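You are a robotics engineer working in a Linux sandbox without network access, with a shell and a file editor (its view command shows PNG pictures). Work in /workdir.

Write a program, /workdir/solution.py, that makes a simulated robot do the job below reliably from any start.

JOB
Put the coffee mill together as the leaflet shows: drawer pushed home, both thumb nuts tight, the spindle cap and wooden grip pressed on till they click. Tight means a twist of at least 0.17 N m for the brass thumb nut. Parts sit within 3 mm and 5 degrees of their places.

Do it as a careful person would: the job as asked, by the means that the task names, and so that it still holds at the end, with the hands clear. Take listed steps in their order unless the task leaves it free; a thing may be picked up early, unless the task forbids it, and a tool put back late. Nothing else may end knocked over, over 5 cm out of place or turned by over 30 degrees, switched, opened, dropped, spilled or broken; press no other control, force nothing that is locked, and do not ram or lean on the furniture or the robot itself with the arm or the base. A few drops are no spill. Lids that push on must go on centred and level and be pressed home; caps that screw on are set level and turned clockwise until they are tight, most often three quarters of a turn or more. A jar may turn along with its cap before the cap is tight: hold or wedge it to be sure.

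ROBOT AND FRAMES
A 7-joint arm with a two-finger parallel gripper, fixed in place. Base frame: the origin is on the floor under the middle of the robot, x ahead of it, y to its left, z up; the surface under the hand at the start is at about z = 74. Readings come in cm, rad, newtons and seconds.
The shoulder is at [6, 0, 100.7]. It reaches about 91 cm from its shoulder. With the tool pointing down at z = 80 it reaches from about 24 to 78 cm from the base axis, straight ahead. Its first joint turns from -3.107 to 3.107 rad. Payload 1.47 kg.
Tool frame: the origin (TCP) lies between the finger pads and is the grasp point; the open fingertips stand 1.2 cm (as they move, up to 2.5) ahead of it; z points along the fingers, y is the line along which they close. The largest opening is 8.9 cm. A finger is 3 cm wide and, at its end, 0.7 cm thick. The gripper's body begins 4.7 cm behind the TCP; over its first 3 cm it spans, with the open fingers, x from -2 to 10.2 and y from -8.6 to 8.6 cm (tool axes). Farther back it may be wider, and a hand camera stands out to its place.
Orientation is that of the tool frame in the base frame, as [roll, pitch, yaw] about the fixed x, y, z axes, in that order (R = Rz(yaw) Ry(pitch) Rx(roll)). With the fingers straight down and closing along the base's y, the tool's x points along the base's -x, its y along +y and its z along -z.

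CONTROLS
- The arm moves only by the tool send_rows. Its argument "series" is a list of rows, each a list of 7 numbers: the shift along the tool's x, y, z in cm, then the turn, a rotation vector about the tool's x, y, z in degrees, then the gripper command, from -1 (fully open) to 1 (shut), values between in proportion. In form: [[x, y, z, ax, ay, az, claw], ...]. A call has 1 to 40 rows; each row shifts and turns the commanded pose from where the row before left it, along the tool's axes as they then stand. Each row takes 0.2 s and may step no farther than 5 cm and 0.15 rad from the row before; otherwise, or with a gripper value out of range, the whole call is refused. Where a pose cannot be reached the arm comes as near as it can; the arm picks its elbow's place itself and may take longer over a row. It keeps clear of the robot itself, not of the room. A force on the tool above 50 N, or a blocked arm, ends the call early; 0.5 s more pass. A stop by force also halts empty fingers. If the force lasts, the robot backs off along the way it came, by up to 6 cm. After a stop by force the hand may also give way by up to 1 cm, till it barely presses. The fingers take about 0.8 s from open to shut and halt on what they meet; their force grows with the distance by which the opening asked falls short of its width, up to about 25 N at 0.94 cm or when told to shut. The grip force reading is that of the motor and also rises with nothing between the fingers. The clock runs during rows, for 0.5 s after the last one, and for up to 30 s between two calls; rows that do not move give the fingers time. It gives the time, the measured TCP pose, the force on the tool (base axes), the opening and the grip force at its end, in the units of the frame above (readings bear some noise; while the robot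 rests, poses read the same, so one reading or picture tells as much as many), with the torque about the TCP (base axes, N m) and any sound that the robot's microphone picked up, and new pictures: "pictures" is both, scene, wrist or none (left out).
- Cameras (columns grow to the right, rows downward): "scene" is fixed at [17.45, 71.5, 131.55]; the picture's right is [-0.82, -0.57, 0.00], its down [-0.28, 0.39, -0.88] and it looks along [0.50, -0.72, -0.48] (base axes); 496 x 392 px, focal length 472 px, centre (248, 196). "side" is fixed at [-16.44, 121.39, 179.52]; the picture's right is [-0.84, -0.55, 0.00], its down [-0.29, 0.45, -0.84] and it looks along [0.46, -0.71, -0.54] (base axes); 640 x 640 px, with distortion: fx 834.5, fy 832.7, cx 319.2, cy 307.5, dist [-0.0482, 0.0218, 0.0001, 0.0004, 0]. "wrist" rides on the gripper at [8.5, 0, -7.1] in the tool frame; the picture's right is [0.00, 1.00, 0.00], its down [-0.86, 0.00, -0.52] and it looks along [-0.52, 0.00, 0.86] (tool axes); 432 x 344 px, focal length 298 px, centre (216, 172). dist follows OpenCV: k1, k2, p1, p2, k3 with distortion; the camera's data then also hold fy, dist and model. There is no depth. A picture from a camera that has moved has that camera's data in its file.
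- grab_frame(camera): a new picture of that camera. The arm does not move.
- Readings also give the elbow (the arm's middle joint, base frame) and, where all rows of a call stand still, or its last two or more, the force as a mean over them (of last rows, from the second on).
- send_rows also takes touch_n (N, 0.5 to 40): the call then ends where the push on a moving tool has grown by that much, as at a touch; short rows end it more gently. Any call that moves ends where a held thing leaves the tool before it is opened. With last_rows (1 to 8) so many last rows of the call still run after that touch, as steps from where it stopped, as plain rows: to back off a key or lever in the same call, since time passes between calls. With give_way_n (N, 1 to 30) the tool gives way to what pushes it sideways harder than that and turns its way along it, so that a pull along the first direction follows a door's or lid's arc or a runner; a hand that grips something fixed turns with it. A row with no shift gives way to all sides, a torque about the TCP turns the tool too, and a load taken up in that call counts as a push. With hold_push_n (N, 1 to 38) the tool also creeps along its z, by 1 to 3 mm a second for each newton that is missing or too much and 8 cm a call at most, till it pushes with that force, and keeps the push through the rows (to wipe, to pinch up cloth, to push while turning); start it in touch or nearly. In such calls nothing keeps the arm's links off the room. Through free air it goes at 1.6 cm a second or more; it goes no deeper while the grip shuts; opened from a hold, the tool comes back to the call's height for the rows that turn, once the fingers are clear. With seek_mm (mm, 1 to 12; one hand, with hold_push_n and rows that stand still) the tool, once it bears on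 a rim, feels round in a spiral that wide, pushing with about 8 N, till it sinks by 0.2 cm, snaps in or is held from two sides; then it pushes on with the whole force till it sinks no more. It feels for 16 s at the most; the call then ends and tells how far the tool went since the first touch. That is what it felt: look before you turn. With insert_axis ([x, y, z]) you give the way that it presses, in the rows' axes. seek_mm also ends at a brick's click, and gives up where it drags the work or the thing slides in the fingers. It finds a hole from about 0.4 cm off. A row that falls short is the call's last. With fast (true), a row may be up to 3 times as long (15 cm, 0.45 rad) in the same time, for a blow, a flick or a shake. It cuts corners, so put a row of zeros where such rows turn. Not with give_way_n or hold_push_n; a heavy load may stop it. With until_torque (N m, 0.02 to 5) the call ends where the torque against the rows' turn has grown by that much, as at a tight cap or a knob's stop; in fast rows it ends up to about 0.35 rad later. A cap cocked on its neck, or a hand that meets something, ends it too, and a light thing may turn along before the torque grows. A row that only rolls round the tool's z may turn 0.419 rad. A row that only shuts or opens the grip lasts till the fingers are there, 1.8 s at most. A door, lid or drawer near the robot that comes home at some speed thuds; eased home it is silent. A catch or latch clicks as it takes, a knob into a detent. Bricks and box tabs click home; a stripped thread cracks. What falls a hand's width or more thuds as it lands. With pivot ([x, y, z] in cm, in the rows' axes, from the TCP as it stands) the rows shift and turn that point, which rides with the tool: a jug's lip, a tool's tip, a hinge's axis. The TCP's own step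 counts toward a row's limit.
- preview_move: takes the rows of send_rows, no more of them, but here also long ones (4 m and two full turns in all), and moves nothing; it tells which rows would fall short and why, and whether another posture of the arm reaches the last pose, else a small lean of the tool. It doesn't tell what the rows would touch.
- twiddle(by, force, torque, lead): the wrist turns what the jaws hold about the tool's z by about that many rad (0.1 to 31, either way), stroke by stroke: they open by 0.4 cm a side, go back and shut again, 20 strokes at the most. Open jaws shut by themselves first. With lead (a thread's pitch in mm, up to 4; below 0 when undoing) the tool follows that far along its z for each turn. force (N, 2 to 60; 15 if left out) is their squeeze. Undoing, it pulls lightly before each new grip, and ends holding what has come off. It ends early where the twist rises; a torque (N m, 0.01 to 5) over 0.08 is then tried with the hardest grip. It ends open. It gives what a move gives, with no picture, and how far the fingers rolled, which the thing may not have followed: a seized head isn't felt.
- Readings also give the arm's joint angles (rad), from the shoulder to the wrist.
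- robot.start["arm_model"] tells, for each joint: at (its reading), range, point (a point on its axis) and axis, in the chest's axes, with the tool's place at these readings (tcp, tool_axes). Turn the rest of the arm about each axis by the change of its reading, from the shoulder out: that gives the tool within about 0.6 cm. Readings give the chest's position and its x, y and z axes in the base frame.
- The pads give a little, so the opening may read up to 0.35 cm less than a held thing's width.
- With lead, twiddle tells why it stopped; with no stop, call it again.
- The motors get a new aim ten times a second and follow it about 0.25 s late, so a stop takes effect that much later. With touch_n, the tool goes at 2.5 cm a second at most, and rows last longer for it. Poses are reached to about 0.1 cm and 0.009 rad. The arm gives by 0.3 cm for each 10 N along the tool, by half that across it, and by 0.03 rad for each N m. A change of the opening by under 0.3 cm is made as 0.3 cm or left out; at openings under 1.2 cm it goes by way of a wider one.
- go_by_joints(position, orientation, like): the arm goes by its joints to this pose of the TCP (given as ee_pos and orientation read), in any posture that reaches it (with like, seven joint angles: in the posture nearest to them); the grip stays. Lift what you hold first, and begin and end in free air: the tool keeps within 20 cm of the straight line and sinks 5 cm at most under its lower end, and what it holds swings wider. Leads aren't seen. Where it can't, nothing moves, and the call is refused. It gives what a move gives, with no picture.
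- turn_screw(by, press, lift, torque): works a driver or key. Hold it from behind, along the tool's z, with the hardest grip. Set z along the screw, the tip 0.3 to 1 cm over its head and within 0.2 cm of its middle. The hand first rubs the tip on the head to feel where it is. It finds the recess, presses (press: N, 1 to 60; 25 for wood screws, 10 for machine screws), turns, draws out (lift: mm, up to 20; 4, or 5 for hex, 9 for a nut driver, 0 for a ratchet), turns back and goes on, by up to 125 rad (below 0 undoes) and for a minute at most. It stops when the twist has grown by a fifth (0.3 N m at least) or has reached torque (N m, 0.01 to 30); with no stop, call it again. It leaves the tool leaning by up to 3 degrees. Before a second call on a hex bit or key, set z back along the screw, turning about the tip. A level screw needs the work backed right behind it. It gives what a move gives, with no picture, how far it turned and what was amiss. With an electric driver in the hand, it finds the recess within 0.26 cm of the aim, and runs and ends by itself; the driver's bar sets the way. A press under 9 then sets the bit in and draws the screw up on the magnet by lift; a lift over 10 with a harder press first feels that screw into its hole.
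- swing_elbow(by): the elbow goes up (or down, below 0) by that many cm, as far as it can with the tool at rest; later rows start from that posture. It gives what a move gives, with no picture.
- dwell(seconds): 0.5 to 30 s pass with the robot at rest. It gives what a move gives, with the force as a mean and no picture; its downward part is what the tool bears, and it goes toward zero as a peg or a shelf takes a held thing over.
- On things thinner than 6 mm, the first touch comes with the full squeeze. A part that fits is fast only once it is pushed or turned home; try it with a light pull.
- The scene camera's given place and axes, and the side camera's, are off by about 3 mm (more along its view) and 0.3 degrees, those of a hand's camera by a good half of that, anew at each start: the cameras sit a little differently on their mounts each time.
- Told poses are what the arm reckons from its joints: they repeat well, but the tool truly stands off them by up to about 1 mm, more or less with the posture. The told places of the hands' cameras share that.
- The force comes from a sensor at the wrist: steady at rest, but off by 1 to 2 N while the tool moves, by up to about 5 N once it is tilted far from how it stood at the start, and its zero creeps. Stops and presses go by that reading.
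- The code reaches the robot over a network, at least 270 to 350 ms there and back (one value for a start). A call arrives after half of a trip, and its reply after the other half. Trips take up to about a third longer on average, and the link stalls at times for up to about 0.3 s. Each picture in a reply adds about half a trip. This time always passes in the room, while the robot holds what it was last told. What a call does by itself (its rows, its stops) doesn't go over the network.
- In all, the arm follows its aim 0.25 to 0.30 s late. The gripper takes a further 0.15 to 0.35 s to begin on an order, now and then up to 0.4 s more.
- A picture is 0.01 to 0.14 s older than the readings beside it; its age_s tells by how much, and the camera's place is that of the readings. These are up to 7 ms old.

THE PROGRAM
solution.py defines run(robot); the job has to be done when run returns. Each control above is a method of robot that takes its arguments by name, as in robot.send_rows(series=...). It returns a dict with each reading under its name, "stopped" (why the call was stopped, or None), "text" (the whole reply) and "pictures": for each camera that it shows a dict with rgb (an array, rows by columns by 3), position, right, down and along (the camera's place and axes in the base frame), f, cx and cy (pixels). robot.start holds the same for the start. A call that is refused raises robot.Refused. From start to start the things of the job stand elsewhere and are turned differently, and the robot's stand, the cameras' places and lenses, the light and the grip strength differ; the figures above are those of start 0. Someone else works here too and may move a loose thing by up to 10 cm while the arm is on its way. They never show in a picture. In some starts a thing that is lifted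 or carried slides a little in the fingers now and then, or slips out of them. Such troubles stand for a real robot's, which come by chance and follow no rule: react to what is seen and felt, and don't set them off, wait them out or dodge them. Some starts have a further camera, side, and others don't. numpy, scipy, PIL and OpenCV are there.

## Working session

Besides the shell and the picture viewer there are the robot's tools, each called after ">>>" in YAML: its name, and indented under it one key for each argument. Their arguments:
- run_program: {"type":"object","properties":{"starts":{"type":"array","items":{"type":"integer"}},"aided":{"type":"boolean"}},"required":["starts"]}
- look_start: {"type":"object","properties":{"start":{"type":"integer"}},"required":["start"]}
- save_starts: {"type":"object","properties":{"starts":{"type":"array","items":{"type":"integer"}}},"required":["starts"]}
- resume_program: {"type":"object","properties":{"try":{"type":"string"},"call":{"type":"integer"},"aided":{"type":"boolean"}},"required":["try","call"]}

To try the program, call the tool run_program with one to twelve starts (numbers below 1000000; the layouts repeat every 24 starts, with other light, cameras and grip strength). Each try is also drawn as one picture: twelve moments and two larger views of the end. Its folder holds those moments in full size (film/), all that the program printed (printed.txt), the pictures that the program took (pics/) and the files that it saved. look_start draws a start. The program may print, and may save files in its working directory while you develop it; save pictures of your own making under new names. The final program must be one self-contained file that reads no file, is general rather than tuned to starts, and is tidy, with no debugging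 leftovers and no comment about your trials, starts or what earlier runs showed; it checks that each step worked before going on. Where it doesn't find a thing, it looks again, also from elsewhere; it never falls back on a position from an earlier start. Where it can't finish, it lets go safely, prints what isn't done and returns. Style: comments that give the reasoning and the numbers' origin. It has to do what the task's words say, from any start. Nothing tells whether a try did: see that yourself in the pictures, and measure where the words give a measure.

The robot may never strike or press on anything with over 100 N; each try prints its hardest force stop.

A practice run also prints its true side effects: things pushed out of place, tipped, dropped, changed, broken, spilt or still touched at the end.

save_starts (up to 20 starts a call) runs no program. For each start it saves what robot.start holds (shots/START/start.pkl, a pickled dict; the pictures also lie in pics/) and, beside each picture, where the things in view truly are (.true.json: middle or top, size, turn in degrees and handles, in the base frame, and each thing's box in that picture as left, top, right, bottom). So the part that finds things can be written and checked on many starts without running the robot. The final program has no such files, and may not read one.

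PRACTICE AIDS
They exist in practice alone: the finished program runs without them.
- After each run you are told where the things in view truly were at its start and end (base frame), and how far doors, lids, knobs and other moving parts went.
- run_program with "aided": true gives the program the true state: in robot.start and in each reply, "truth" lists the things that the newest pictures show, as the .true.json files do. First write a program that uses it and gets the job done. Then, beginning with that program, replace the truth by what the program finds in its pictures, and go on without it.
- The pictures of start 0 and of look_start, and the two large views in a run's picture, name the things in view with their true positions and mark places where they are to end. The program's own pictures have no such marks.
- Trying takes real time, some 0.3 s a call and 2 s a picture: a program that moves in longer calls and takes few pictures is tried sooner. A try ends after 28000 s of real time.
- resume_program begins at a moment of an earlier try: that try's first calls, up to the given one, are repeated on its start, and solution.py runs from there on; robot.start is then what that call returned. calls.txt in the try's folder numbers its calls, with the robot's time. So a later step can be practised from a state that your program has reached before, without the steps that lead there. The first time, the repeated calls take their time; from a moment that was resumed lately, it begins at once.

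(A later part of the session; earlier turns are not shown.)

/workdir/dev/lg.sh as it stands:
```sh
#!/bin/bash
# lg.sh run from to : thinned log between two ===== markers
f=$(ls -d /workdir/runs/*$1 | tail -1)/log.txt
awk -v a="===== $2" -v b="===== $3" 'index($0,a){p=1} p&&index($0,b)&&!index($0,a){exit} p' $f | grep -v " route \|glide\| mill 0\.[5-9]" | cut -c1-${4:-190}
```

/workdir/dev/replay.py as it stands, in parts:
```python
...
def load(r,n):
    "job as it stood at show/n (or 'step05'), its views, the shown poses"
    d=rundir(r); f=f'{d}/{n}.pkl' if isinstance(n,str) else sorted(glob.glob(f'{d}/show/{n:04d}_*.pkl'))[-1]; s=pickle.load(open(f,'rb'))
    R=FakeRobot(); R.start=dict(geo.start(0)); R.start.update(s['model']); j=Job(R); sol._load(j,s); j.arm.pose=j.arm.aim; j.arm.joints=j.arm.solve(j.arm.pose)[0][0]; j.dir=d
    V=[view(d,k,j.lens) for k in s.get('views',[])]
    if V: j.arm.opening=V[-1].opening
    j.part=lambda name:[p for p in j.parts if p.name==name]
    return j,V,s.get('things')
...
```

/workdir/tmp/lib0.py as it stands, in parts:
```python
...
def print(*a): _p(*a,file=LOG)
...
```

```bash
cd /workdir; sed -n 100,294p src/e_find.py
```

```text
    """Most of what the pictures show is the table, whose wood is redder than green and greener than blue."""
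    lens.table_tint = np.zeros(3)
    points = np.c_[GRID[::4, ::4].reshape(-1, 2), np.full(GRID[::4, ::4, 0].size, TABLE)]
    tints = np.concatenate([view.tint(view.project(points[view.shows(points)])[0]) for view in views])
    lens.table_tint = np.median(tints[tints[:, 0] - tints[:, 1] > 0.2], 0)


def find_boards(views):
    """The two largest green patches, the left one first."""
    green = patches(colour_share(views, [GREEN], TABLE + BOARD)[0] > 0.3, 300)[:2]
    if len(green) < 2:
        raise Trouble("the two boards with the parts are not in sight")
    boards = []
    for shape, patch in zip((LEFT_BOARD, RIGHT_BOARD), sorted(green, key=lambda patch: -patch[:, 1].mean())):
        middle, _, yaw = cv2.minAreaRect(patch)
        boards.append(Thing(shape, shift(*middle, TABLE) @ turn(Z, wrap(yaw, 90))))
        fit(boards[-1], nearest_views(views, boards[-1].middle, 9), doubt=STANDING, reaches=(12, 8, 5, 3))
    return boards


def find_leaflet(views, board):
    """The leaflet's foot runs along the far edge of the right board."""
    pose, offsets = shift(*board.pose[:2, 3], TABLE) @ shift(16.3, -3), lattice(6, 0.3)
    scores = sum(view.sweep(LEAFLET, pose, offsets) for view in nearest_views(views, pose[:3, 3] + 8 * Z, 5))
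    return Thing(LEAFLET, shift(*offsets[scores.argmax()]) @ pose)


def find_clutter(views, things):
    """Things such as cloths that have no part in the job: patches in neither the table's
    nor the boards' colour, and larger than any part.  Each is boxed in 4 cm high."""
    share, seen = colour_share(views, [OAK, GREEN], TABLE + 1, things)
    foreign = ndimage.gaussian_filter(np.float32((share < 0.3) & (seen > 0)), 2.5) > 0.6
    outlines = [cv2.convexHull(patch)[:, 0] for patch in patches(foreign, 160)]
    return [Thing(Shape(Solid(outline, (0, 4))), shift(z=TABLE)) for outline in outlines]


def find_mill(views):
    """The mill has the only wide black disc; its edges then tell how it is turned."""
    disc = np.float32(length(np.dstack(np.mgrid[-8:9, -8:9])) < 8.5)
    blackness = cv2.filter2D(colour_share(views, [BLACK], TABLE + 9.3)[0], -1, disc / disc.sum())
    place = np.array([*GRID.reshape(-1, 2)[blackness.argmax()], TABLE])
    views, offsets = nearest_views(views, place + 9 * Z, 7), lattice(1.5, 0.3)
    scores = np.array([sum(view.sweep(MILL, shift(*place) @ turn(Z, yaw), offsets) for view in views)
                       for yaw in range(0, 180, 3)])
    yaw, offset = np.unravel_index(scores.argmax(), scores.shape)
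    mill = Thing(MILL, shift(*place + offsets[offset]) @ turn(Z, 3 * yaw))
    if face_front(mill, views) < 0.35:
        raise Trouble("the mill is not in sight")
    return mill


def face_front(mill, views):
    """Only the drawer's opening and the wider foot tell the mill's front from its back."""
    other = Thing(MILL, mill.pose @ turn(Z, 180))
    scores = [fit(thing, views, doubt=STANDING, reaches=(8, 5, 3, 2)) for thing in (mill, other)]
    if scores[1] > scores[0]:
        mill.pose = other.pose
    return max(scores)


def nearest_views(views, point, count):
    """The pictures that look most nearly at a point."""
    return sorted(views, key=lambda view: angle_between(point - view.camera[:3, 3], view.camera[:3, 2])
                  + 30 * ~view.shows(point))[:count]


def seeds(part, views, things, z, homes, count):
    """Places at a height where sharp edges crowd that have the part's colour on one side
    and belong to none of the things known.  Those near one of its likely homes come first."""
    crowd, seen = np.zeros(GRID.shape[:2]), np.zeros(GRID.shape[:2])
    boards = [thing for thing in things if SLAB in thing.shape.solids]
    for view in views:
        free = view.area_beside(thing for thing in things if thing not in boards and thing.middle[2] > z - 1.2)
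        pixels, normals = view.edges
        keep = view.pick(free, pixels) & (within(view.tint(pixels + 2 * normals), part.colour)
                                                       | within(view.tint(pixels - 2 * normals), part.colour))
        points = view.on_level(pixels[keep], z)
        for board in boards:
            points = points[np.abs(SLAB.distance(carry(inverse(board.pose), points) * [1, 1, 0] + 0.4 * Z) - 0.1) > 0.49]
        crowd += np.histogram2d(*points[:, :2].T, [np.r_[line, 99] - 0.25 for line in (GRID[:, 0, 0], GRID[0, :, 1])],
                                weights=view.project(points)[1] / view.focal)[0]
        seen += view.shows(np.dstack([GRID, np.full(GRID.shape[:2], z)]))
    size = min(part.shape.size, 4.5)
    crowd = ndimage.gaussian_filter(crowd / (seen + 0.5), 1.4 * size)
    peaks = (crowd == ndimage.maximum_filter(crowd, int(3 * size) | 1)) & (crowd > 0.003)
    away = np.min([length(GRID[peaks] - home[:2]) for home in homes], 0)
    return [np.array([*place, z]) for place in GRID[peaks][np.argsort(-crowd[peaks] / (1 + (away / 28) ** 4))[:count]]]


def colour_of(thing, views, others):
    tints = [np.zeros((0, 3))]
    for view in views:
        points = carry(thing.pose, thing.shape.core)
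        points = points[view.shows(points)]
        tints.append(view.tint(view.project(points[~hidden(points, view.camera[:3, 3], others)])[0]))
    tints = np.concatenate(tints)
    return np.median(tints, 0) if len(tints) else np.full(3, 9.0)


def belief(part, pose, views, others):
    """The score of a pose.  It counts for nothing inside something or in mid air, for less if most of it
    is hidden, and for less the more its colour is off; metal mirrors what is round it, so a little is no fault."""
    guess = Thing(part.shape, pose)
    views, skin = nearest_views(views, guess.middle, 5), carry(pose, part.shape.skin)
    near = [other for other in others if length(other.middle - guess.middle) < other.shape.radius + part.shape.radius + 1]
    gap = min([skin[:, 2].min() - TABLE] + [other.distance(skin).min() for other in near])
    shared = sum(np.mean(other.distance(carry(pose, part.shape.core)) < -0.05) for other in near if isinstance(other, Part))
    if abs(gap) > 0.7 or shared > 0.1:
        return 0.0
    tint = colour_of(guess, views, others)
    off = length((tint - np.clip(tint, *part.colour)) / (0.15, 0.15, 0.4))
    found, total = evidence(guess, views, others)
    return found / max(total, 0.5 * evidence(guess, views)[1]) * part.likelihood(pose) * (1 - 0.5 * gap ** 2) * np.exp(-off ** 2)


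def best_shift(shape, pose, views, offsets, held=False):
    scores = np.mean([view.sweep(shape, pose, offsets, held) for view in views], 0)
    return scores.max(), shift(*offsets[scores.argmax()]) @ pose


def first(pair):
    return pair[0]


def guesses(part, seed, views, upright):
    """The poses near a seed that the pictures speak for most."""
    size = part.shape.size
    views, offsets = nearest_views(views, seed, 4), lattice(0.7 + 0.9 * size, 0.2 + 0.025 * size)
    found = []
    for attitude in part.attitudes(upright):
        height = -carry(attitude, part.shape.skin - part.shape.middle)[:, 2].min()
        pose = shift(*seed + (height - 0.9) * Z) @ attitude @ shift(*-part.shape.middle)
        found.append(best_shift(part.shape, pose, views[:2 if size > 4 else 1], offsets))
    best = []
    for _, pose in sorted(found, key=first)[-10:]:
        # One picture leaves the distance open: slide along its line of sight till the others agree.
        sight = unit(carry(pose, part.shape.middle) - views[0].camera[:3, 3])
        worth, pose = best_shift(part.shape, pose, views, np.arange(-2, 2.1, 0.2)[:, None] * sight)
        best.append((worth * part.likelihood(pose), pose))
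    return best


def climb(shape, pose, views):
    """Better a guess in steps that are wide enough to get past a neighbouring edge."""
    cube = 0.2 * np.array(list(itertools.product(range(-3, 4), repeat=3)))
    step = min(12, np.degrees(0.4 / shape.size))
    worth, pose = best_shift(shape, pose, views, cube)
    for _ in range(4):
        middle = carry(pose, shape.middle)
        turned = max((best_shift(shape, turn(axis, sign * step, middle) @ pose, views, cube[length(cube) < 0.45])
                      for axis in (X, Y, Z) for sign in (1, -1)), key=first)
        if turned[0] < worth + 0.005:
            break
        worth, pose = turned
    return pose


def locate(part, views, others, places, upright, fits=6):
    """Search pictures for a part at some places, upright or in all other attitudes.
    Gives the best score and its pose."""
    best = 0.0, None
    for _, pose in sorted((guess for seed in places for guess in guesses(part, seed, views, upright)), key=first)[::-1][:fits]:
        nearest = nearest_views(views, carry(pose, part.shape.middle), 5)
        guess = Thing(part.shape, climb(part.shape, pose, nearest[:4]))
        fit(guess, nearest, others, (1, 1, 0.3, 15, 15, 15), reaches=(4, 2.5, 2, 1.5))
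        best = max(best, (belief(part, guess.pose, views, others), guess.pose), key=first)
        if best[0] > 0.75:
            break
    return best


# True fits score 0.55 to 0.9.  Chance edges get up to 0.4, and a wrong shape on a real thing up to 0.55.
SURE, CLEAR, FAIR = 0.64, 0.55, 0.42


def find_parts(parts, views, things, homes):
    """Give each of these parts its pose, if the pictures show it.  The clear cases
    are settled first, so that a doubtful one can't take the place of another part."""
    things, hopes = list(things), {part: (0.0, None) for part in parts}

    def settle(part, least):
        if hopes[part][0] > least:
            hopes[part] = belief(part, hopes[part][1], views, things), hopes[part][1]
        if hopes[part][0] > least:
            part.pose = hopes.pop(part)[1]
            things.append(part)

    for upright, least in ((True, SURE), (True, SURE - 0.08), (False, SURE)):
        for part in list(hopes):
            count = int(np.clip((28 if upright else 12) / part.shape.size, 3, 14))
            places = seeds(part, views, things, TABLE + 1.5, homes, count)
            hopes[part] = max(hopes[part], locate(part, views, things, places, upright), key=first)
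            settle(part, least if part.shape.size > 4 else SURE)    # a long outline seldom fits by chance
    for part in sorted(hopes, key=lambda part: -hopes[part][0]):
        settle(part, FAIR)
```

```bash
cd /workdir; bash dev/lg.sh 034_start144 grip zzz 170 | head -40; echo ------; bash dev/lg.sh 034_start153 grip zzz 170 | head -60
```

```text
2516.0 #1275 ===== grip cpu 92
2525.8 #1281 guide crank [0.23 0.54] [ 0.3   0.28 19.12] [-2.7   4.74 26.3 ]
2532.3 #1285 confirm grip [0.7, 0.2, 0.7] [ 48.76 -47.62  75.32] 89
2532.3 #1285 plan grip 12.5 (1.1, 44, 40)
2541.1 #1290 take grip 0.73 0.71 True [ 0.    0.02 -0.03]
2548.6 #1293 grip 2.76 2.76 [-0.    0.02 -0.03]
2550.7 #1295 gauge grip [0.69, 0.47, 0.47, 0.43, 0.49] [ 0.04 -0.04  0.  ] [ 0.28 -3.34  0.12] 2.76
2555.8 #1297 REFUSED go_by_joints it found no way there; nothing moved
2555.8 #1297 TROUBLE go_by_joints was refused: it found no way there; nothing moved
2555.8 #1297 put_down grip [ 44.   -42.    75.98] 0 0 4.1
2563.0 #1302 gauge grip [0.71, 0.33, 0.59, 0.58, 0.59] [-0.02  0.01 -0.01] [-0.24 -0.49  0.37] 2.76
2593.8 #1321 guide crank [0.56 0.56] [ 0.32  0.26 19.17] [-1.88  5.25 26.42]
2600.9 #1325 confirm grip [0.56, 0.55, 0.57] [ 43.85 -42.18  76.01] 7
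2600.9 #1325 plan grip 0.3 (0.0, 7, 6)
2605.7 #1328 take grip 0.57 0.62 True [ 0.   -0.02 -0.02]
2613.6 #1331 grip 2.76 2.76 [-0.03 -0.07 -0.03]
2615.7 #1333 gauge grip [0.61, 0.46, 0.43, 0.47, 0.49] [-0.    0.01  0.01] [-1.2   2.2   0.03] 2.76
2619.6 #1336 gauge grip [0.48, 0.3, 0.35, 0.33, 0.37] [-0.01 -0.02  0.06] [-0.65 -1.57  0.11] 2.76
2619.6 #1336 guide crank [0.54 0.55] [ 0.31  0.27 19.01] [-1.24  4.52 26.01]
2619.6 #1336       true crank handle [57.9, -14.7, 91.9] tilt 5 yaw -65.0 mine-true [ 0.04 -0.02 -0.07] tilt 4.6
2625.7 #1338 gate 19.75 0 18.95 [-0.3  0.4 -0.1] [-0.1  -0.06]
2635.0 #1343 caught? True -0.01161851078306856 [-0.3  1.3  0. ]
2638.2 #1345 caught? False -0.5133626759778367 [ 0.1 -0.3  0.2]
2642.3 #1348 gauge grip [0.51, 0.32, 0.36, 0.38, 0.39] [-0.   -0.01 -0.  ] [ 0.11 -0.65 -0.01] 2.73
2642.3 #1348 guide crank [0.53 0.52] [ 0.3   0.27 18.96] [-0.98  4.11 27.  ]
2642.3 #1348       true crank handle [58.0, -14.6, 91.9] tilt 5 yaw -64.0 mine-true [-0.01 -0.11 -0.09] tilt 4.2
2650.6 #1351 gate 19.75 1 19.0 [-0.2  0.6 -0.6] [-0.07 -0.03]
2654.2 #1353 caught? True -0.02285075171116682 [-1.   1.4 -0.9]
2657.4 #1355 caught? False -0.5167042625893764 [ 0.2 -0.4 -0.1]
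2674.2 #1362 gate 19.75 1 18.91 [-1.5  3.4 -1.2] [0.   0.05]
2677.8 #1364 caught? True -0.04111969276555854 [-1.   1.7 -0.6]
2681.0 #1366 caught? False -0.4855753255548951 [ 0.5 -0.4  0. ]
2688.7 #1370 gate 19.75 1 19.15 [-0.2  0.5  0.2] [-0.03 -0.23]
2692.6 #1372 caught? True 0.14851617222591 [-0.7  1.6  0.1]
2695.8 #1374 caught? False -0.4059619250620171 [ 0.4 -1.2  0. ]
2711.3 #1381 gate 19.75 1 19.02 [ 0.1  0.5 -0.4] [-0.13  0.11]
2715.6 #1383 caught? True 0.15821762212372292 [-0.7  0.9 -0.7]
2718.8 #1385 caught? False -0.4248693898785891 [ 0.4 -0.9  0.3]
2739.8 #1394 gate 19.75 1 19.56 [ 0.4 -0.8  2.6] [ 0.18 -0.14]
2741.9 #1395 caught? False 0.3605785997418911 [-0.4  1.5  2.8]
------
5014.6 #2646 ===== grip cpu 125
5023.2 #2652 guide crank [0.22 0.57] [ 0.07 -0.11 19.16] [  0.53   3.98 -24.93]
5029.1 #2656 confirm grip [0.38, 0.28, 0.71] [ 58.39 -48.29  76.1 ] 87
5029.1 #2656 plan grip 11.3 (1.1, 57, 27)
5038.9 #2662 take grip 0.75 0.81 True [-0.01  0.   -0.03]
5047.0 #2665 grip 2.72 2.76 [ 0.01 -0.02 -0.05]
5049.0 #2667 gauge grip [0.6, 0.64, 0.48, 0.49, 0.49] [ 0.12  0.   -0.09] [-0.2   1.93 -0.  ] 2.72
5057.0 #2672 gauge grip [0.75, 0.62, 0.62, 0.5, 0.63] [-0.01  0.01 -0.02] [ 0.36 -1.38 -0.29] 2.72
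5057.0 #2672 guide crank [0.63 0.62] [ 0.07 -0.18 19.08] [  0.28   3.56 -24.49]
5057.0 #2672       true crank handle [54.0, -15.3, 92.0] tilt 4 yaw -118.0 mine-true [-0.08  0.01 -0.02] tilt 3.5
5064.5 #2675 gate 19.75 0 19.31 [ 1.9 -4.1  3. ] [0.09 0.01]
5066.5 #2676 caught? False 0.45694399164409655 [ 3.6 -1.2 -1.6]
5070.5 #2679 gauge grip [0.69, 0.44, 0.57, 0.56, 0.55] [ 0. -0.  0.] [-0.32 -0.07  0.03] 2.72
5070.5 #2679 guide crank [0.61 0.61] [-0.01 -0.11 19.04] [ -0.39   3.3  -24.  ]
5070.5 #2679       true crank handle [54.1, -15.2, 92.0] tilt 3 yaw -117.0 mine-true [-0.09 -0.04 -0.02] tilt 3.3
5079.7 #2683 gate 19.75 1 19.06 [ 3.1 -2.  -1.2] [ 0.01 -0.07]
5081.9 #2684 caught? False 0.5471249397426067 [ 4.3  0.3 -1.7]
5089.1 #2688 gate 19.75 1 18.98 [ 2.6 -2.5 -1.3] [-0.03  0.09]
5091.2 #2689 caught? False 0.6103394321685421 [ 4.   0.  -1.5]
5098.6 #2693 gate 19.75 1 18.98 [ 3.  -1.9 -1.3] [ 0.24 -0.13]
5100.7 #2694 caught? False 0.5216059297256772 [ 4.5  1.1 -1.6]
5118.2 #2702 gate 19.75 1 19.24 [ 1.2 -6.   4.7] [ 0.07 -0.01]
5122.3 #2704 caught? False 0.35939978230925584 [ 3.6 -0.9  5.9]
5130.9 #2709 gate 19.75 1 19.22 [ 2.3 -3.2  3.1] [0.23 0.  ]
5132.9 #2710 caught? False 0.36045014283040916 [ 4.   0.4 -1. ]
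5141.9 #2715 gate 19.75 1 19.34 [ 2.1 -3.4  1.4] [-0.04 -0.08]
5144.0 #2716 caught? False 0.5297030096840948 [ 3.  -1.8 -1. ]
5151.2 #2720 gate 19.75 1 18.99 [ 2.8 -2.1 -1. ] [0.06 0.17]
5153.3 #2721 caught? False 0.4077734796953825 [ 3.9  0.5 -1.6]
5157.2 #2724 gauge grip [0.72, 0.59, 0.42, 0.6, 0.58] [ 0.   -0.01 -0.01] [-0.06 -2.81 -0.05] 2.72
5157.2 #2724 guide crank [0.27 0.59] [ 0.12 -0.25 19.01] [  0.31   3.83 -22.25]
5157.2 #2724       true crank handle [54.1, -15.3, 91.9] tilt 4 yaw -115.0 mine-true [-0.1  -0.09 -0.01] tilt 3.8
5172.4 #2730 gate 19.75 1 19.48 [ 2.3 -3.2  0.9] [0.   0.26]
5174.5 #2731 caught? False 0.48462932753195187 [ 3.1 -1.6  0.1]
5185.0 #2737 gate 19.75 1 19.03 [ 3.1 -2.  -1.1] [ 0.15 -0.28]
5188.8 #2739 caught? False 0.2822727336123686 [ 5.1  1.9 -1.5]
5204.5 #2746 gate 19.75 1 19.33 [ 1.  -5.7  5.8] [-0.12  0.07]
5208.7 #2748 caught? True 0.19707890426390134 [ 2.9 -2.2  1.8]
5216.2 #2752 caught? True -0.3314208411795117 [ 2.9 -2.4  1.2]
5227.2 #2758 stall? 19.21 17.95 [ 3.6 -1.3  2. ]
5236.3 #2761 stall? 19.16 17.95 [ 3.3 -1.4  2.7]
5248.4 #2764 lowered 19.21 17.95 [ 3.2 -1.7  2.3]
5250.1 #2765    ! send_rows  ['heard: thud'] open 4.28
5259.3 #2772 guide crank [0.29 0.57] [ 0.23 -0.25 19.16] [  1.74   4.14 -25.76]
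5259.3 #2772 examine grip [0.2, 0.16] short 1.48 aside 0.92 askew 4.5
5267.9 #2778 guide crank [0.61 0.61] [ 0.19 -0.3  19.01] [  0.58   4.57 -25.39]
5267.9 #2778 examine grip [0.17, 0.15] short 1.43 aside 0.84 askew 3.4
5267.9 #2778 TROUBLE the grip is not to be seen in its place
5284.6 #2789 guide crank [0.59 0.59] [ 0.23 -0.3  19.08] [  1.25   4.69 -25.56]
5298.5 #2797 search grip [ 52.22 -19.4   94.67]
5298.5 #2797 suspects grip [(0.27, array([ 57., -19.,  86.])), (0.26, array([ 56., -19.,  90.])), (0.25, array([ 52., -18.,  94.])), (0.25, array([51., -9., 84.]))]
5326.3 #2808 search grip [ 52.22 -19.4   94.67]
5326.3 #2808 suspects grip [(0.42, array([ 75., -25.,  76.])), (0.37, array([ 29., -23.,  76.])), (0.32, array([ 35., -36.,  75.])), (0.23, array([ 63., -22.,  76.]))]
5338.8 #2814 confirm grip [0.11, 0.0, 0.22] [ 77.32 -24.75  76.26] 82
5347.1 #2819 confirm grip [0.08, 0.0, 0.11] [ 31.21 -22.18  76.57] 157
5352.5 #2823 confirm grip [0.07, 0.0, 0.12] [ 34.55 -34.23  75.61] 32
5405.0 #2867 search grip [ 52.22 -19.4   94.67]
5405.0 #2867 suspects grip [(0.3, array([97.,  2., 75.])), (0.26, array([96., 22., 76.])), (0.25, array([ 63., -23.,  75.])), (0.23, array([77.,  0., 76.]))]
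5416.5 #2872 confirm grip [0.0, 0.0, 0.21] [98.06  3.57 75.05] 104
5416.5 #2872 TROUBLE the grip is nowhere to be seen
```

```bash
cd /workdir; ls runs/034_start153 | head -40; for s in 153 154 157; do echo $s; python - <<EOF
import pickle,glob
fs=sorted(glob.glob('runs/034_start$s/views/*.pkl'))
last=None
for f in fs[-220:]:
    d=pickle.load(open(f,'rb'))
    for x in d['truth']:
        if x['name']=='wooden grip':
            c=[round(v) for v in x['centre']]
            if c!=last: print(f[-8:],x['centre'],x['tilt'])
            last=c
EOF
done; bash dev/lg.sh 034_start144 grip zzz 170 | grep -B8 -A3 "met something" | head -40
```

```text
calls.txt
film
film.png
log.txt
pics
printed.txt
show
solution.py
step00.pkl
step01.pkl
step02.pkl
step03.pkl
step04.pkl
step05.pkl
step06.pkl
step07.pkl
step08.pkl
step09.pkl
step10.pkl
step11.pkl
step12.pkl
step13.pkl
step14.pkl
step15.pkl
step16.pkl
step17.pkl
step18.pkl
views
153
154
157
2932.5 #1481 suspects grip [(0.33, array([ 84., -18.,  75.])), (0.33, array([ 43., -33.,  76.])), (0.24, array([ 75., -23.,  75.])), (0.23, array([ 70., -23.,  75.]))]
2946.6 #1487 confirm grip [0.07, 0.0, 0.16] [ 84.91 -20.14  77.68] 166
2958.2 #1493 confirm grip [0.04, 0.0, 0.09] [ 41.84 -31.42  76.23] 113
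3015.8 #1538 search grip [ 60.19 -19.07  94.85]
3015.8 #1538 suspects grip [(0.56, array([ 41., -20.,  75.])), (0.29, array([65., -3., 75.])), (0.25, array([ 66., -19.,  75.])), (0.22, array([95., 13., 75.]))]
3033.1 #1544 confirm grip [0.67, 0.0, 0.68] [ 41.15 -19.7   75.34] 88
3033.1 #1544 plan grip 14.8 (1.1, 28, 56)
3041.3 #1548 take grip 0.71 0.69 True [-0.01  0.01 -0.02]
3049.3 #1552 TROUBLE the fingers met something on their way to the grip
3073.1 #1567 guide crank [0.58 0.58] [ 0.3   0.35 19.15] [-2.06  5.08 33.51]
3080.9 #1572 confirm grip [0.62, 0.0, 0.61] [ 41.12 -19.67  75.31] 85
3080.9 #1572 plan grip 12.5 (1.3, 41, 42)
```

```bash
cd /workdir; ls runs/034_start153/film | tail -5; for s in 153 154 157; do tail -5 runs/034_start$s/printed.txt | cut -c1-200; done; python -c "
from PIL import Image
ims=[Image.open(f'runs/034_start{s}/film.png') for s in (153,154,157)]
print([i.size for i in ims])
"
```

```text
07_3076s.png
08_3784s.png
09_4649s.png
10_5714s.png
11_6854s.png
Trying again: the grip is nowhere to be seen
Trying again: the grip is nowhere to be seen
Trying again: the grip is nowhere to be seen
Trying again: the grip is nowhere to be seen
Stopped: the grip did not get into its place.  Not done: grip
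Trying again: the grip does not go into its place
Trying again: the grip is not to be seen in its place
Trying again: the grip is nowhere to be seen
Trying again: the grip is nowhere to be seen
Stopped: the grip did not get into its place.  Not done: grip
Trying again: the grip does not go into its place
Trying again: the grip does not go into its place
Trying again: the grip does not go into its place
Trying again: the grip does not go into its place
Stopped: the grip did not get into its place.  Not done: grip
[(1280, 1000), (1280, 1000), (1280, 1000)]
```

View /workdir/runs/034_start153/film.png

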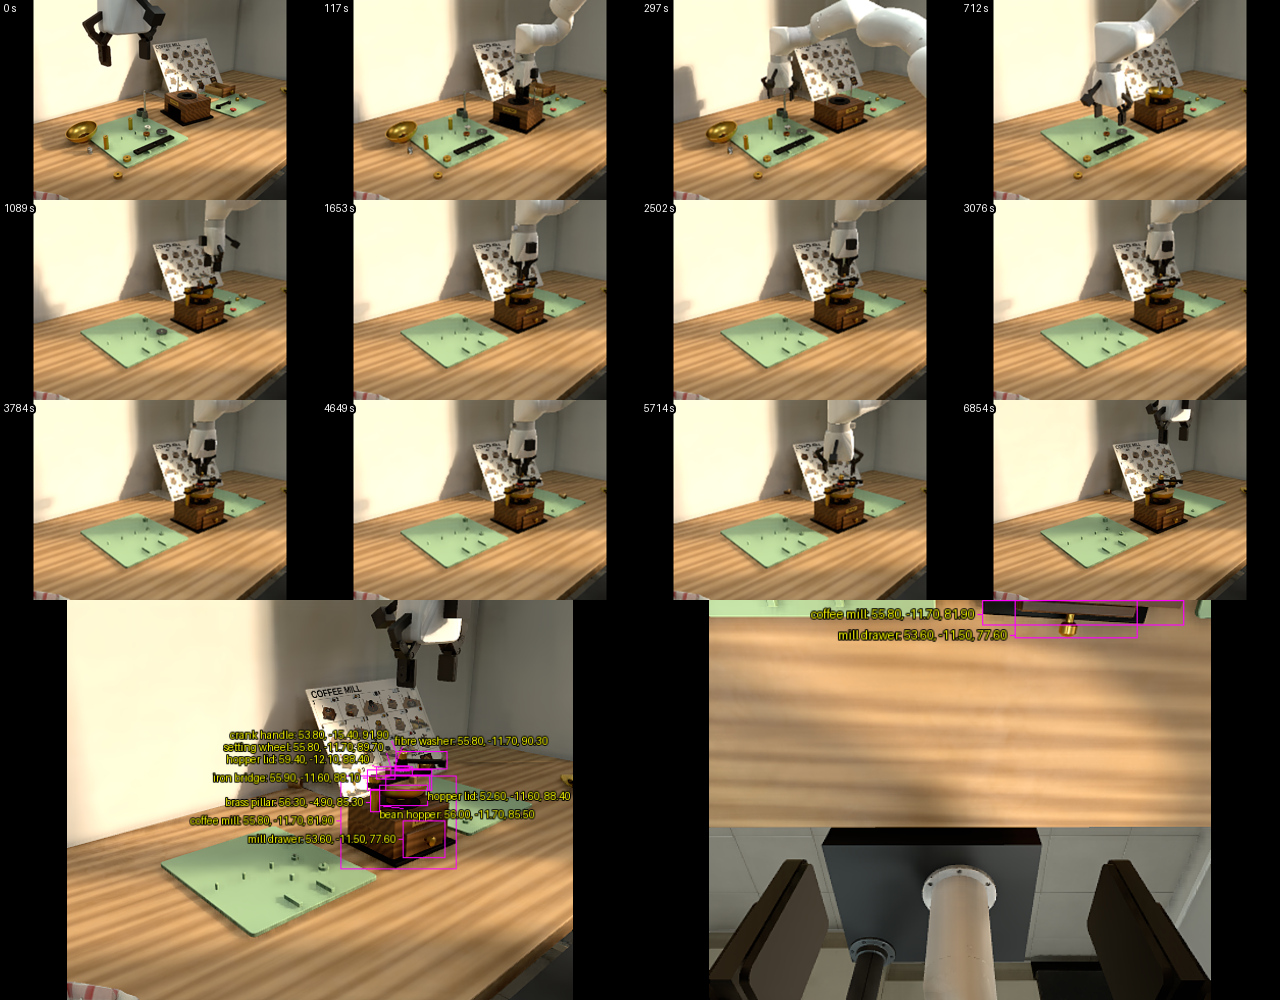

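```bash
cd /workdir; for s in 144 145 146 150 153 154 156 157 158 161 162 163; do bash dev/lg.sh 034_start$s cap grip | grep "lowered" | head -2 | awk '{printf "%s %s | ", $4,$5}'; done; echo; bash dev/lg.sh 034_start156 drawer burr 170 | head -50; sed -n 1,98p src/e_find.py | sed -n 28,80p
```

```text
18.31 18.3 | 18.47 18.3 | 18.31 18.3 | 18.32 18.3 | 18.33 18.3 | 18.56 18.3 | 18.32 18.3 | 18.33 18.3 | 18.6 18.3 | 
 158.7 #95 ===== drawer cpu 21
 165.2 #99 confirm drawer [0.73] [ 60.62 -51.02  77.16] 0
 165.2 #99       true mill drawer [60.7, -50.9, 77.2] tilt 0 yaw 4.0 mine-true [-0.08 -0.12 -0.04] tilt 0.4
 165.2 #99 plan drawer 8.5 (1.4, 30, 30)
 178.5 #102 take drawer 0.73 0.62 True [-0.01 -0.02 -0.04]
 178.5 #102       true mill drawer [60.7, -50.9, 77.2] tilt 0 yaw 4.0 mine-true [-0.09 -0.14 -0.08] tilt 0.3
 186.8 #105 grip 1.0 0.99 [ 0.03 -0.12 -0.11]
 188.9 #107 gauge drawer [0.71, 0.33, 0.36, 0.31, 0.59] [-0.  0. -0.] [-0.61  0.39  0.15] 1.0
 188.9 #107       true mill drawer [60.8, -51.0, 80.1] tilt 0 yaw 4.0 mine-true [-0.21 -0.16 -0.05] tilt 0.4
 201.0 #113 gauge drawer [0.46, 0.45, 0.35, 0.3, 0.37] [-0.01 -0.    0.03] [ 0.63 -0.8  -0.08] 1.0
 201.0 #113       true mill drawer [41.3, -17.3, 79.8] tilt 4 yaw -86.0 mine-true [-0.1   0.07  0.48] tilt 2.7
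 209.5 #117 drawer -0.08 0 False [  0.05 -18.07   1.64] [-0.6 -0.8  1.2]
 214.6 #120 drawer -0.08 0.2 False [  0.14 -18.13   1.46] [-3.2 -0.1  3.7]
 219.9 #122 drawer -0.08 -0.2 True [ -0.17 -17.01   1.33] [-2.3  0.1  2.3]
 225.0 #124 drawer [ -0.2  -13.31   1.34] [-1.7 -0.2  3.6]
 234.8 #127 drawer -0.08 0.4 False [  0.49 -18.13   1.53] [-1.5  0.2  1.1]
 240.4 #130 drawer -0.08 -0.4 False [ -0.4  -18.05   1.43] [-1.9 -0.8  2.1]
 246.2 #133 drawer 0.12 0 False [ -0.04 -18.03   1.57] [-2.6 -0.4  1.4]
 251.7 #136 drawer 0.12 0.2 False [  0.16 -18.06   1.65] [-2.1  0.2  0.4]
 257.2 #138 drawer 0.12 -0.2 True [ -0.1  -16.95   1.6 ] [-1.4  0.2  0.4]
 263.2 #140 drawer [ -0.11 -12.06   1.53] [-1.1  0.   0.9]
 274.3 #143 drawer 0.12 0.4 False [  0.3  -18.07   1.53] [-1.8  0.3  0.8]
 280.1 #146 drawer 0.12 -0.4 False [ -0.35 -18.02   1.59] [-2.3 -0.6  0.9]
 282.6 #147 TROUBLE the drawer does not go into its opening
 282.6 #147 put_down drawer [ 38.   -28.    76.38] 0 0 1.8
 285.9 #149    ! go_by_joints  ['heard: thud'] open 0.24
 286.8 #150    ! go_by_joints the held thing left the tool; the commanded pose is now the measured one [] open 0.0
 287.9 #151 TROUBLE the drawer slipped out of the fingers
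 310.2 #165 search drawer [ 39.8  -26.31  89.22]
 310.2 #165 suspects drawer [(0.75, array([ 40., -27.,  76.])), (0.51, array([38., 16., 77.])), (0.39, array([ 61., -59.,  79.])), (0.31, array([ 31., -58.,  77.]))]
 335.7 #169 confirm drawer [0.73] [ 40.2  -26.54  76.36] 0
 335.7 #169       true mill drawer [40.2, -26.5, 76.4] tilt 0 yaw -149.0 mine-true [ 0.   -0.04 -0.04] tilt 0.4
 335.7 #169 plan drawer 2.3 (1.1, 0, 0)
 342.8 #172 take drawer 0.73 0.71 True [-0.02 -0.    0.02]
 342.8 #172       true mill drawer [40.2, -26.5, 76.4] tilt 0 yaw -149.0 mine-true [-0.01 -0.04 -0.02] tilt 0.3
 350.3 #175 grip 1.0 0.99 [-0.01  0.04  0.03]
 352.4 #177 gauge drawer [0.56, 0.35, 0.26, 0.41, 0.49] [0.01 0.01 0.01] [-0.56  0.66 -0.37] 1.0
 352.4 #177       true mill drawer [40.2, -26.6, 79.5] tilt 0 yaw -149.0 mine-true [-0.    0.11 -0.07] tilt 0.6
 359.8 #182 gauge drawer [0.64, 0.28, 0.34, 0.38, 0.52] [ 0.02  0.   -0.12] [ 0.48 -1.08  0.51] 1.0
 359.8 #182       true mill drawer [41.4, -17.2, 80.3] tilt 2 yaw -86.0 mine-true [-0.15 -0.04 -0.12] tilt 1.8
 368.0 #185 drawer -0.08 0 True [ -0.04 -16.93   1.47] [-1.2  0.3 -1. ]
 372.9 #186 drawer [ -0.1  -11.01   1.4 ] [-1.   0.3 -0.9]
 385.6 #194 examine drawer [0.62, 0.62] short 4.54 aside 0.12 askew 0.9
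 385.6 #194       true mill drawer [49.0, -16.5, 77.6] tilt 0 yaw -86.0 mine-true [-0.18 -0.09 -0.08] tilt 0.9
 404.4 #200 pushed [0.11 0.07 0.02] [-8.  -1.8  0.8]
 414.8 #207 examine drawer [0.09, 0.65] short -0.12 aside 0.14 askew 2.3
 414.8 #207       true mill drawer [53.5, -16.1, 77.6] tilt 0 yaw -86.0 mine-true [-0.04 -0.07 -0.26] tilt 2.3
    return offsets[length(offsets) <= reach + 1e-6]


def tilt_of(pose):
    return float(angle_between(pose[:3, 2], Z))


class Part(Thing):
    """A part of the mill, with the places where the fingers can pinch it.  It looks the
    same at `spins` turns round its axis (0: at every turn), and with `flips` also
    upside down.  Fallen over, it leans by `lies` degrees."""

    def __init__(self, name, shape, colour, pinches, spins=0, flips=False, lies=90):
        super().__init__(shape)
        self.name, self.colour, self.pinches = name, colour, tuple(pinches)
        self.spins, self.flips, self.lies = spins, flips, lies
        self.last = None        # where it was last known to be
        self.moves = 0          # how often it was moved to get a better grasp
        self.phantoms = []      # where it seemed to be, till the fingers closed on nothing
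        self.seat = None        # its place in the mill's frame, once it is on the mill

    def lose(self):
        self.last, self.pose, self.seat = self.middle, None, None

    def alike(self, pose):
        """The poses that can't be told from this one."""
        sides = [np.eye(4)] + self.flips * [turn(Y, 180, self.shape.middle)]
        return np.array([pose @ turn(Z, yaw) @ side for side in sides for yaw in range(0, 360, 360 // (self.spins or 24))])

    def likelihood(self, pose):
        """Most parts stand upright, or nearly so on a board's edge; few lean oddly."""
        tilt = min(tilt_of(pose), 180 - tilt_of(pose)) if self.flips else tilt_of(pose)
        return 1.0 if tilt < 20 else 0.95 if abs(tilt - self.lies) < 15 else 0.85

    def attitudes(self, upright):
        """Turns to try in a search, so close together that no edge is over 3 mm off."""
        step = min(20, np.degrees(0.6 / self.shape.size))

        def angles(span):
            return np.linspace(0, span, int(np.ceil(span / step)), False)

        if self.spins:
            sides = [(X, 0)] if upright else [(X, 90), (X, -90), (X, 180), (X, 155), (Y, 90), (Y, -90), (Y, 168)]
            return [turn(Z, yaw) @ turn(*side) for side in sides for yaw in angles(360 / self.spins)]
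        if upright:             # a wide part may stand with one side on a board's edge
            return [np.eye(4)] + [turn(Z, yaw) @ turn(Y, 11) for yaw in range(0, 360, 30) if 1.9 < self.shape.bounds[1, 0]]
        tilts = np.r_[angles(90)[1:], 90, [] if self.flips else 180 - angles(90)]
        return [turn(Z, yaw / max(0.02, np.sin(np.radians(tilt)))) @ turn(Y, tilt)
                for tilt in tilts for yaw in angles(360 * max(0.02, np.sin(np.radians(tilt))))]


def colour_share(views, colours, z, things=()):
    """For each point of the grid at a height, the share of pictures that show it in
```

```bash
cd /workdir; bash dev/lg.sh 034_start146 burr spindle 190 | head -30; sed -n 1548,1553p runs/034_start144/calls.txt | cut -c1-400
```

```text
 277.0 #155 ===== burr cpu 28
 291.6 #163 confirm burr [0.78, 0.79, 0.79] [76.94 19.27 76.07] 1
 291.6 #163       true ring burr [77.0, 19.3, 76.1] tilt 0 yaw -95.0 mine-true [-0.06 -0.03 -0.03] tilt 0.7
 291.6 #163 plan burr 9.2 (2.9, 14, 15)
 299.7 #166 take burr 0.79 0.81 True [-0. -0.  0.]
 299.7 #166       true ring burr [77.0, 19.3, 76.1] tilt 0 yaw -95.0 mine-true [-0.06 -0.04 -0.02] tilt 0.8
 308.3 #169 grip 4.16 4.2 [0.13 0.02 0.12]
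 310.4 #171 gauge burr [0.76, 0.28, 0.6, 0.66, 0.63] [-0.03 -0.07  0.01] [-0.13  0.14 -0.2 ] 4.16
 310.4 #171       true ring burr [77.0, 19.3, 79.1] tilt 0 yaw -95.0 mine-true [-0.03 -0.07 -0.05] tilt 0.8
 319.1 #176 gauge burr [0.85, 0.27, 0.72, 0.72, 0.73] [-0.    0.    0.01] [-0.    1.43  0.11] 4.16
 319.1 #176       true ring burr [55.8, -6.2, 86.8] tilt 1 yaw 118.0 mine-true [ 0.03 -0.   -0.04] tilt 1.5
 319.1 #176       true ring burr [55.8, -6.2, 86.8] tilt 1 yaw 118.0 mine-true [ 0.03 -0.   -0.04] tilt 1.5
 325.0 #178 gate 9.3 0 8.6 [ 0.4  0.1 -1. ] [-0.08  0.05]
 328.5 #180    ! send_rows stopped in row 7: the force on the tool passed its limit at 50 N (the readings are from af [] open 4.16
 330.3 #181    ! send_rows stopped in row 5: the force on the tool passed its limit at 50 N (the readings are from af [] open 4.16
 330.3 #181 stall? 8.07 7.8 [0.5 0.2 0.3]
 338.4 #184    ! send_rows stopped in row 7: the force on the tool passed its limit at 50 N (the readings are from af [] open 4.16
 338.4 #184 stall? 8.06 7.8 [ 0.5 -0.1  0.2]
 345.6 #185    ! send_rows stopped in row 30: the force on the tool passed its limit at 50 N (the readings are from a [] open 4.16
 348.6 #187    ! send_rows stopped in row 4: the force on the tool passed its limit at 50 N (the readings are from af [] open 4.16
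 350.3 #188 lowered 8.09 7.8 [ 0.1  0.3 -0.4]
 351.4 #189    ! send_rows stopped in row 1: the force on the tool passed its limit at 50 N (the readings are from af [] open 5.68
 363.5 #197 examine burr [0.8, 0.8] short 0.04 aside 0.03 askew 0.9
 363.5 #197       true ring burr [55.9, -6.0, 83.1] tilt 0 yaw 118.0 mine-true [-0.   -0.11  0.04] tilt 0.9
1548 3041.7 s grab_frame
1549 3044.7 s send_rows
1550 3046.3 s send_rows
1551 3047.9 s send_rows
1552 3049.3 s send_rows
1553 3051.5 s go_by_joints
```

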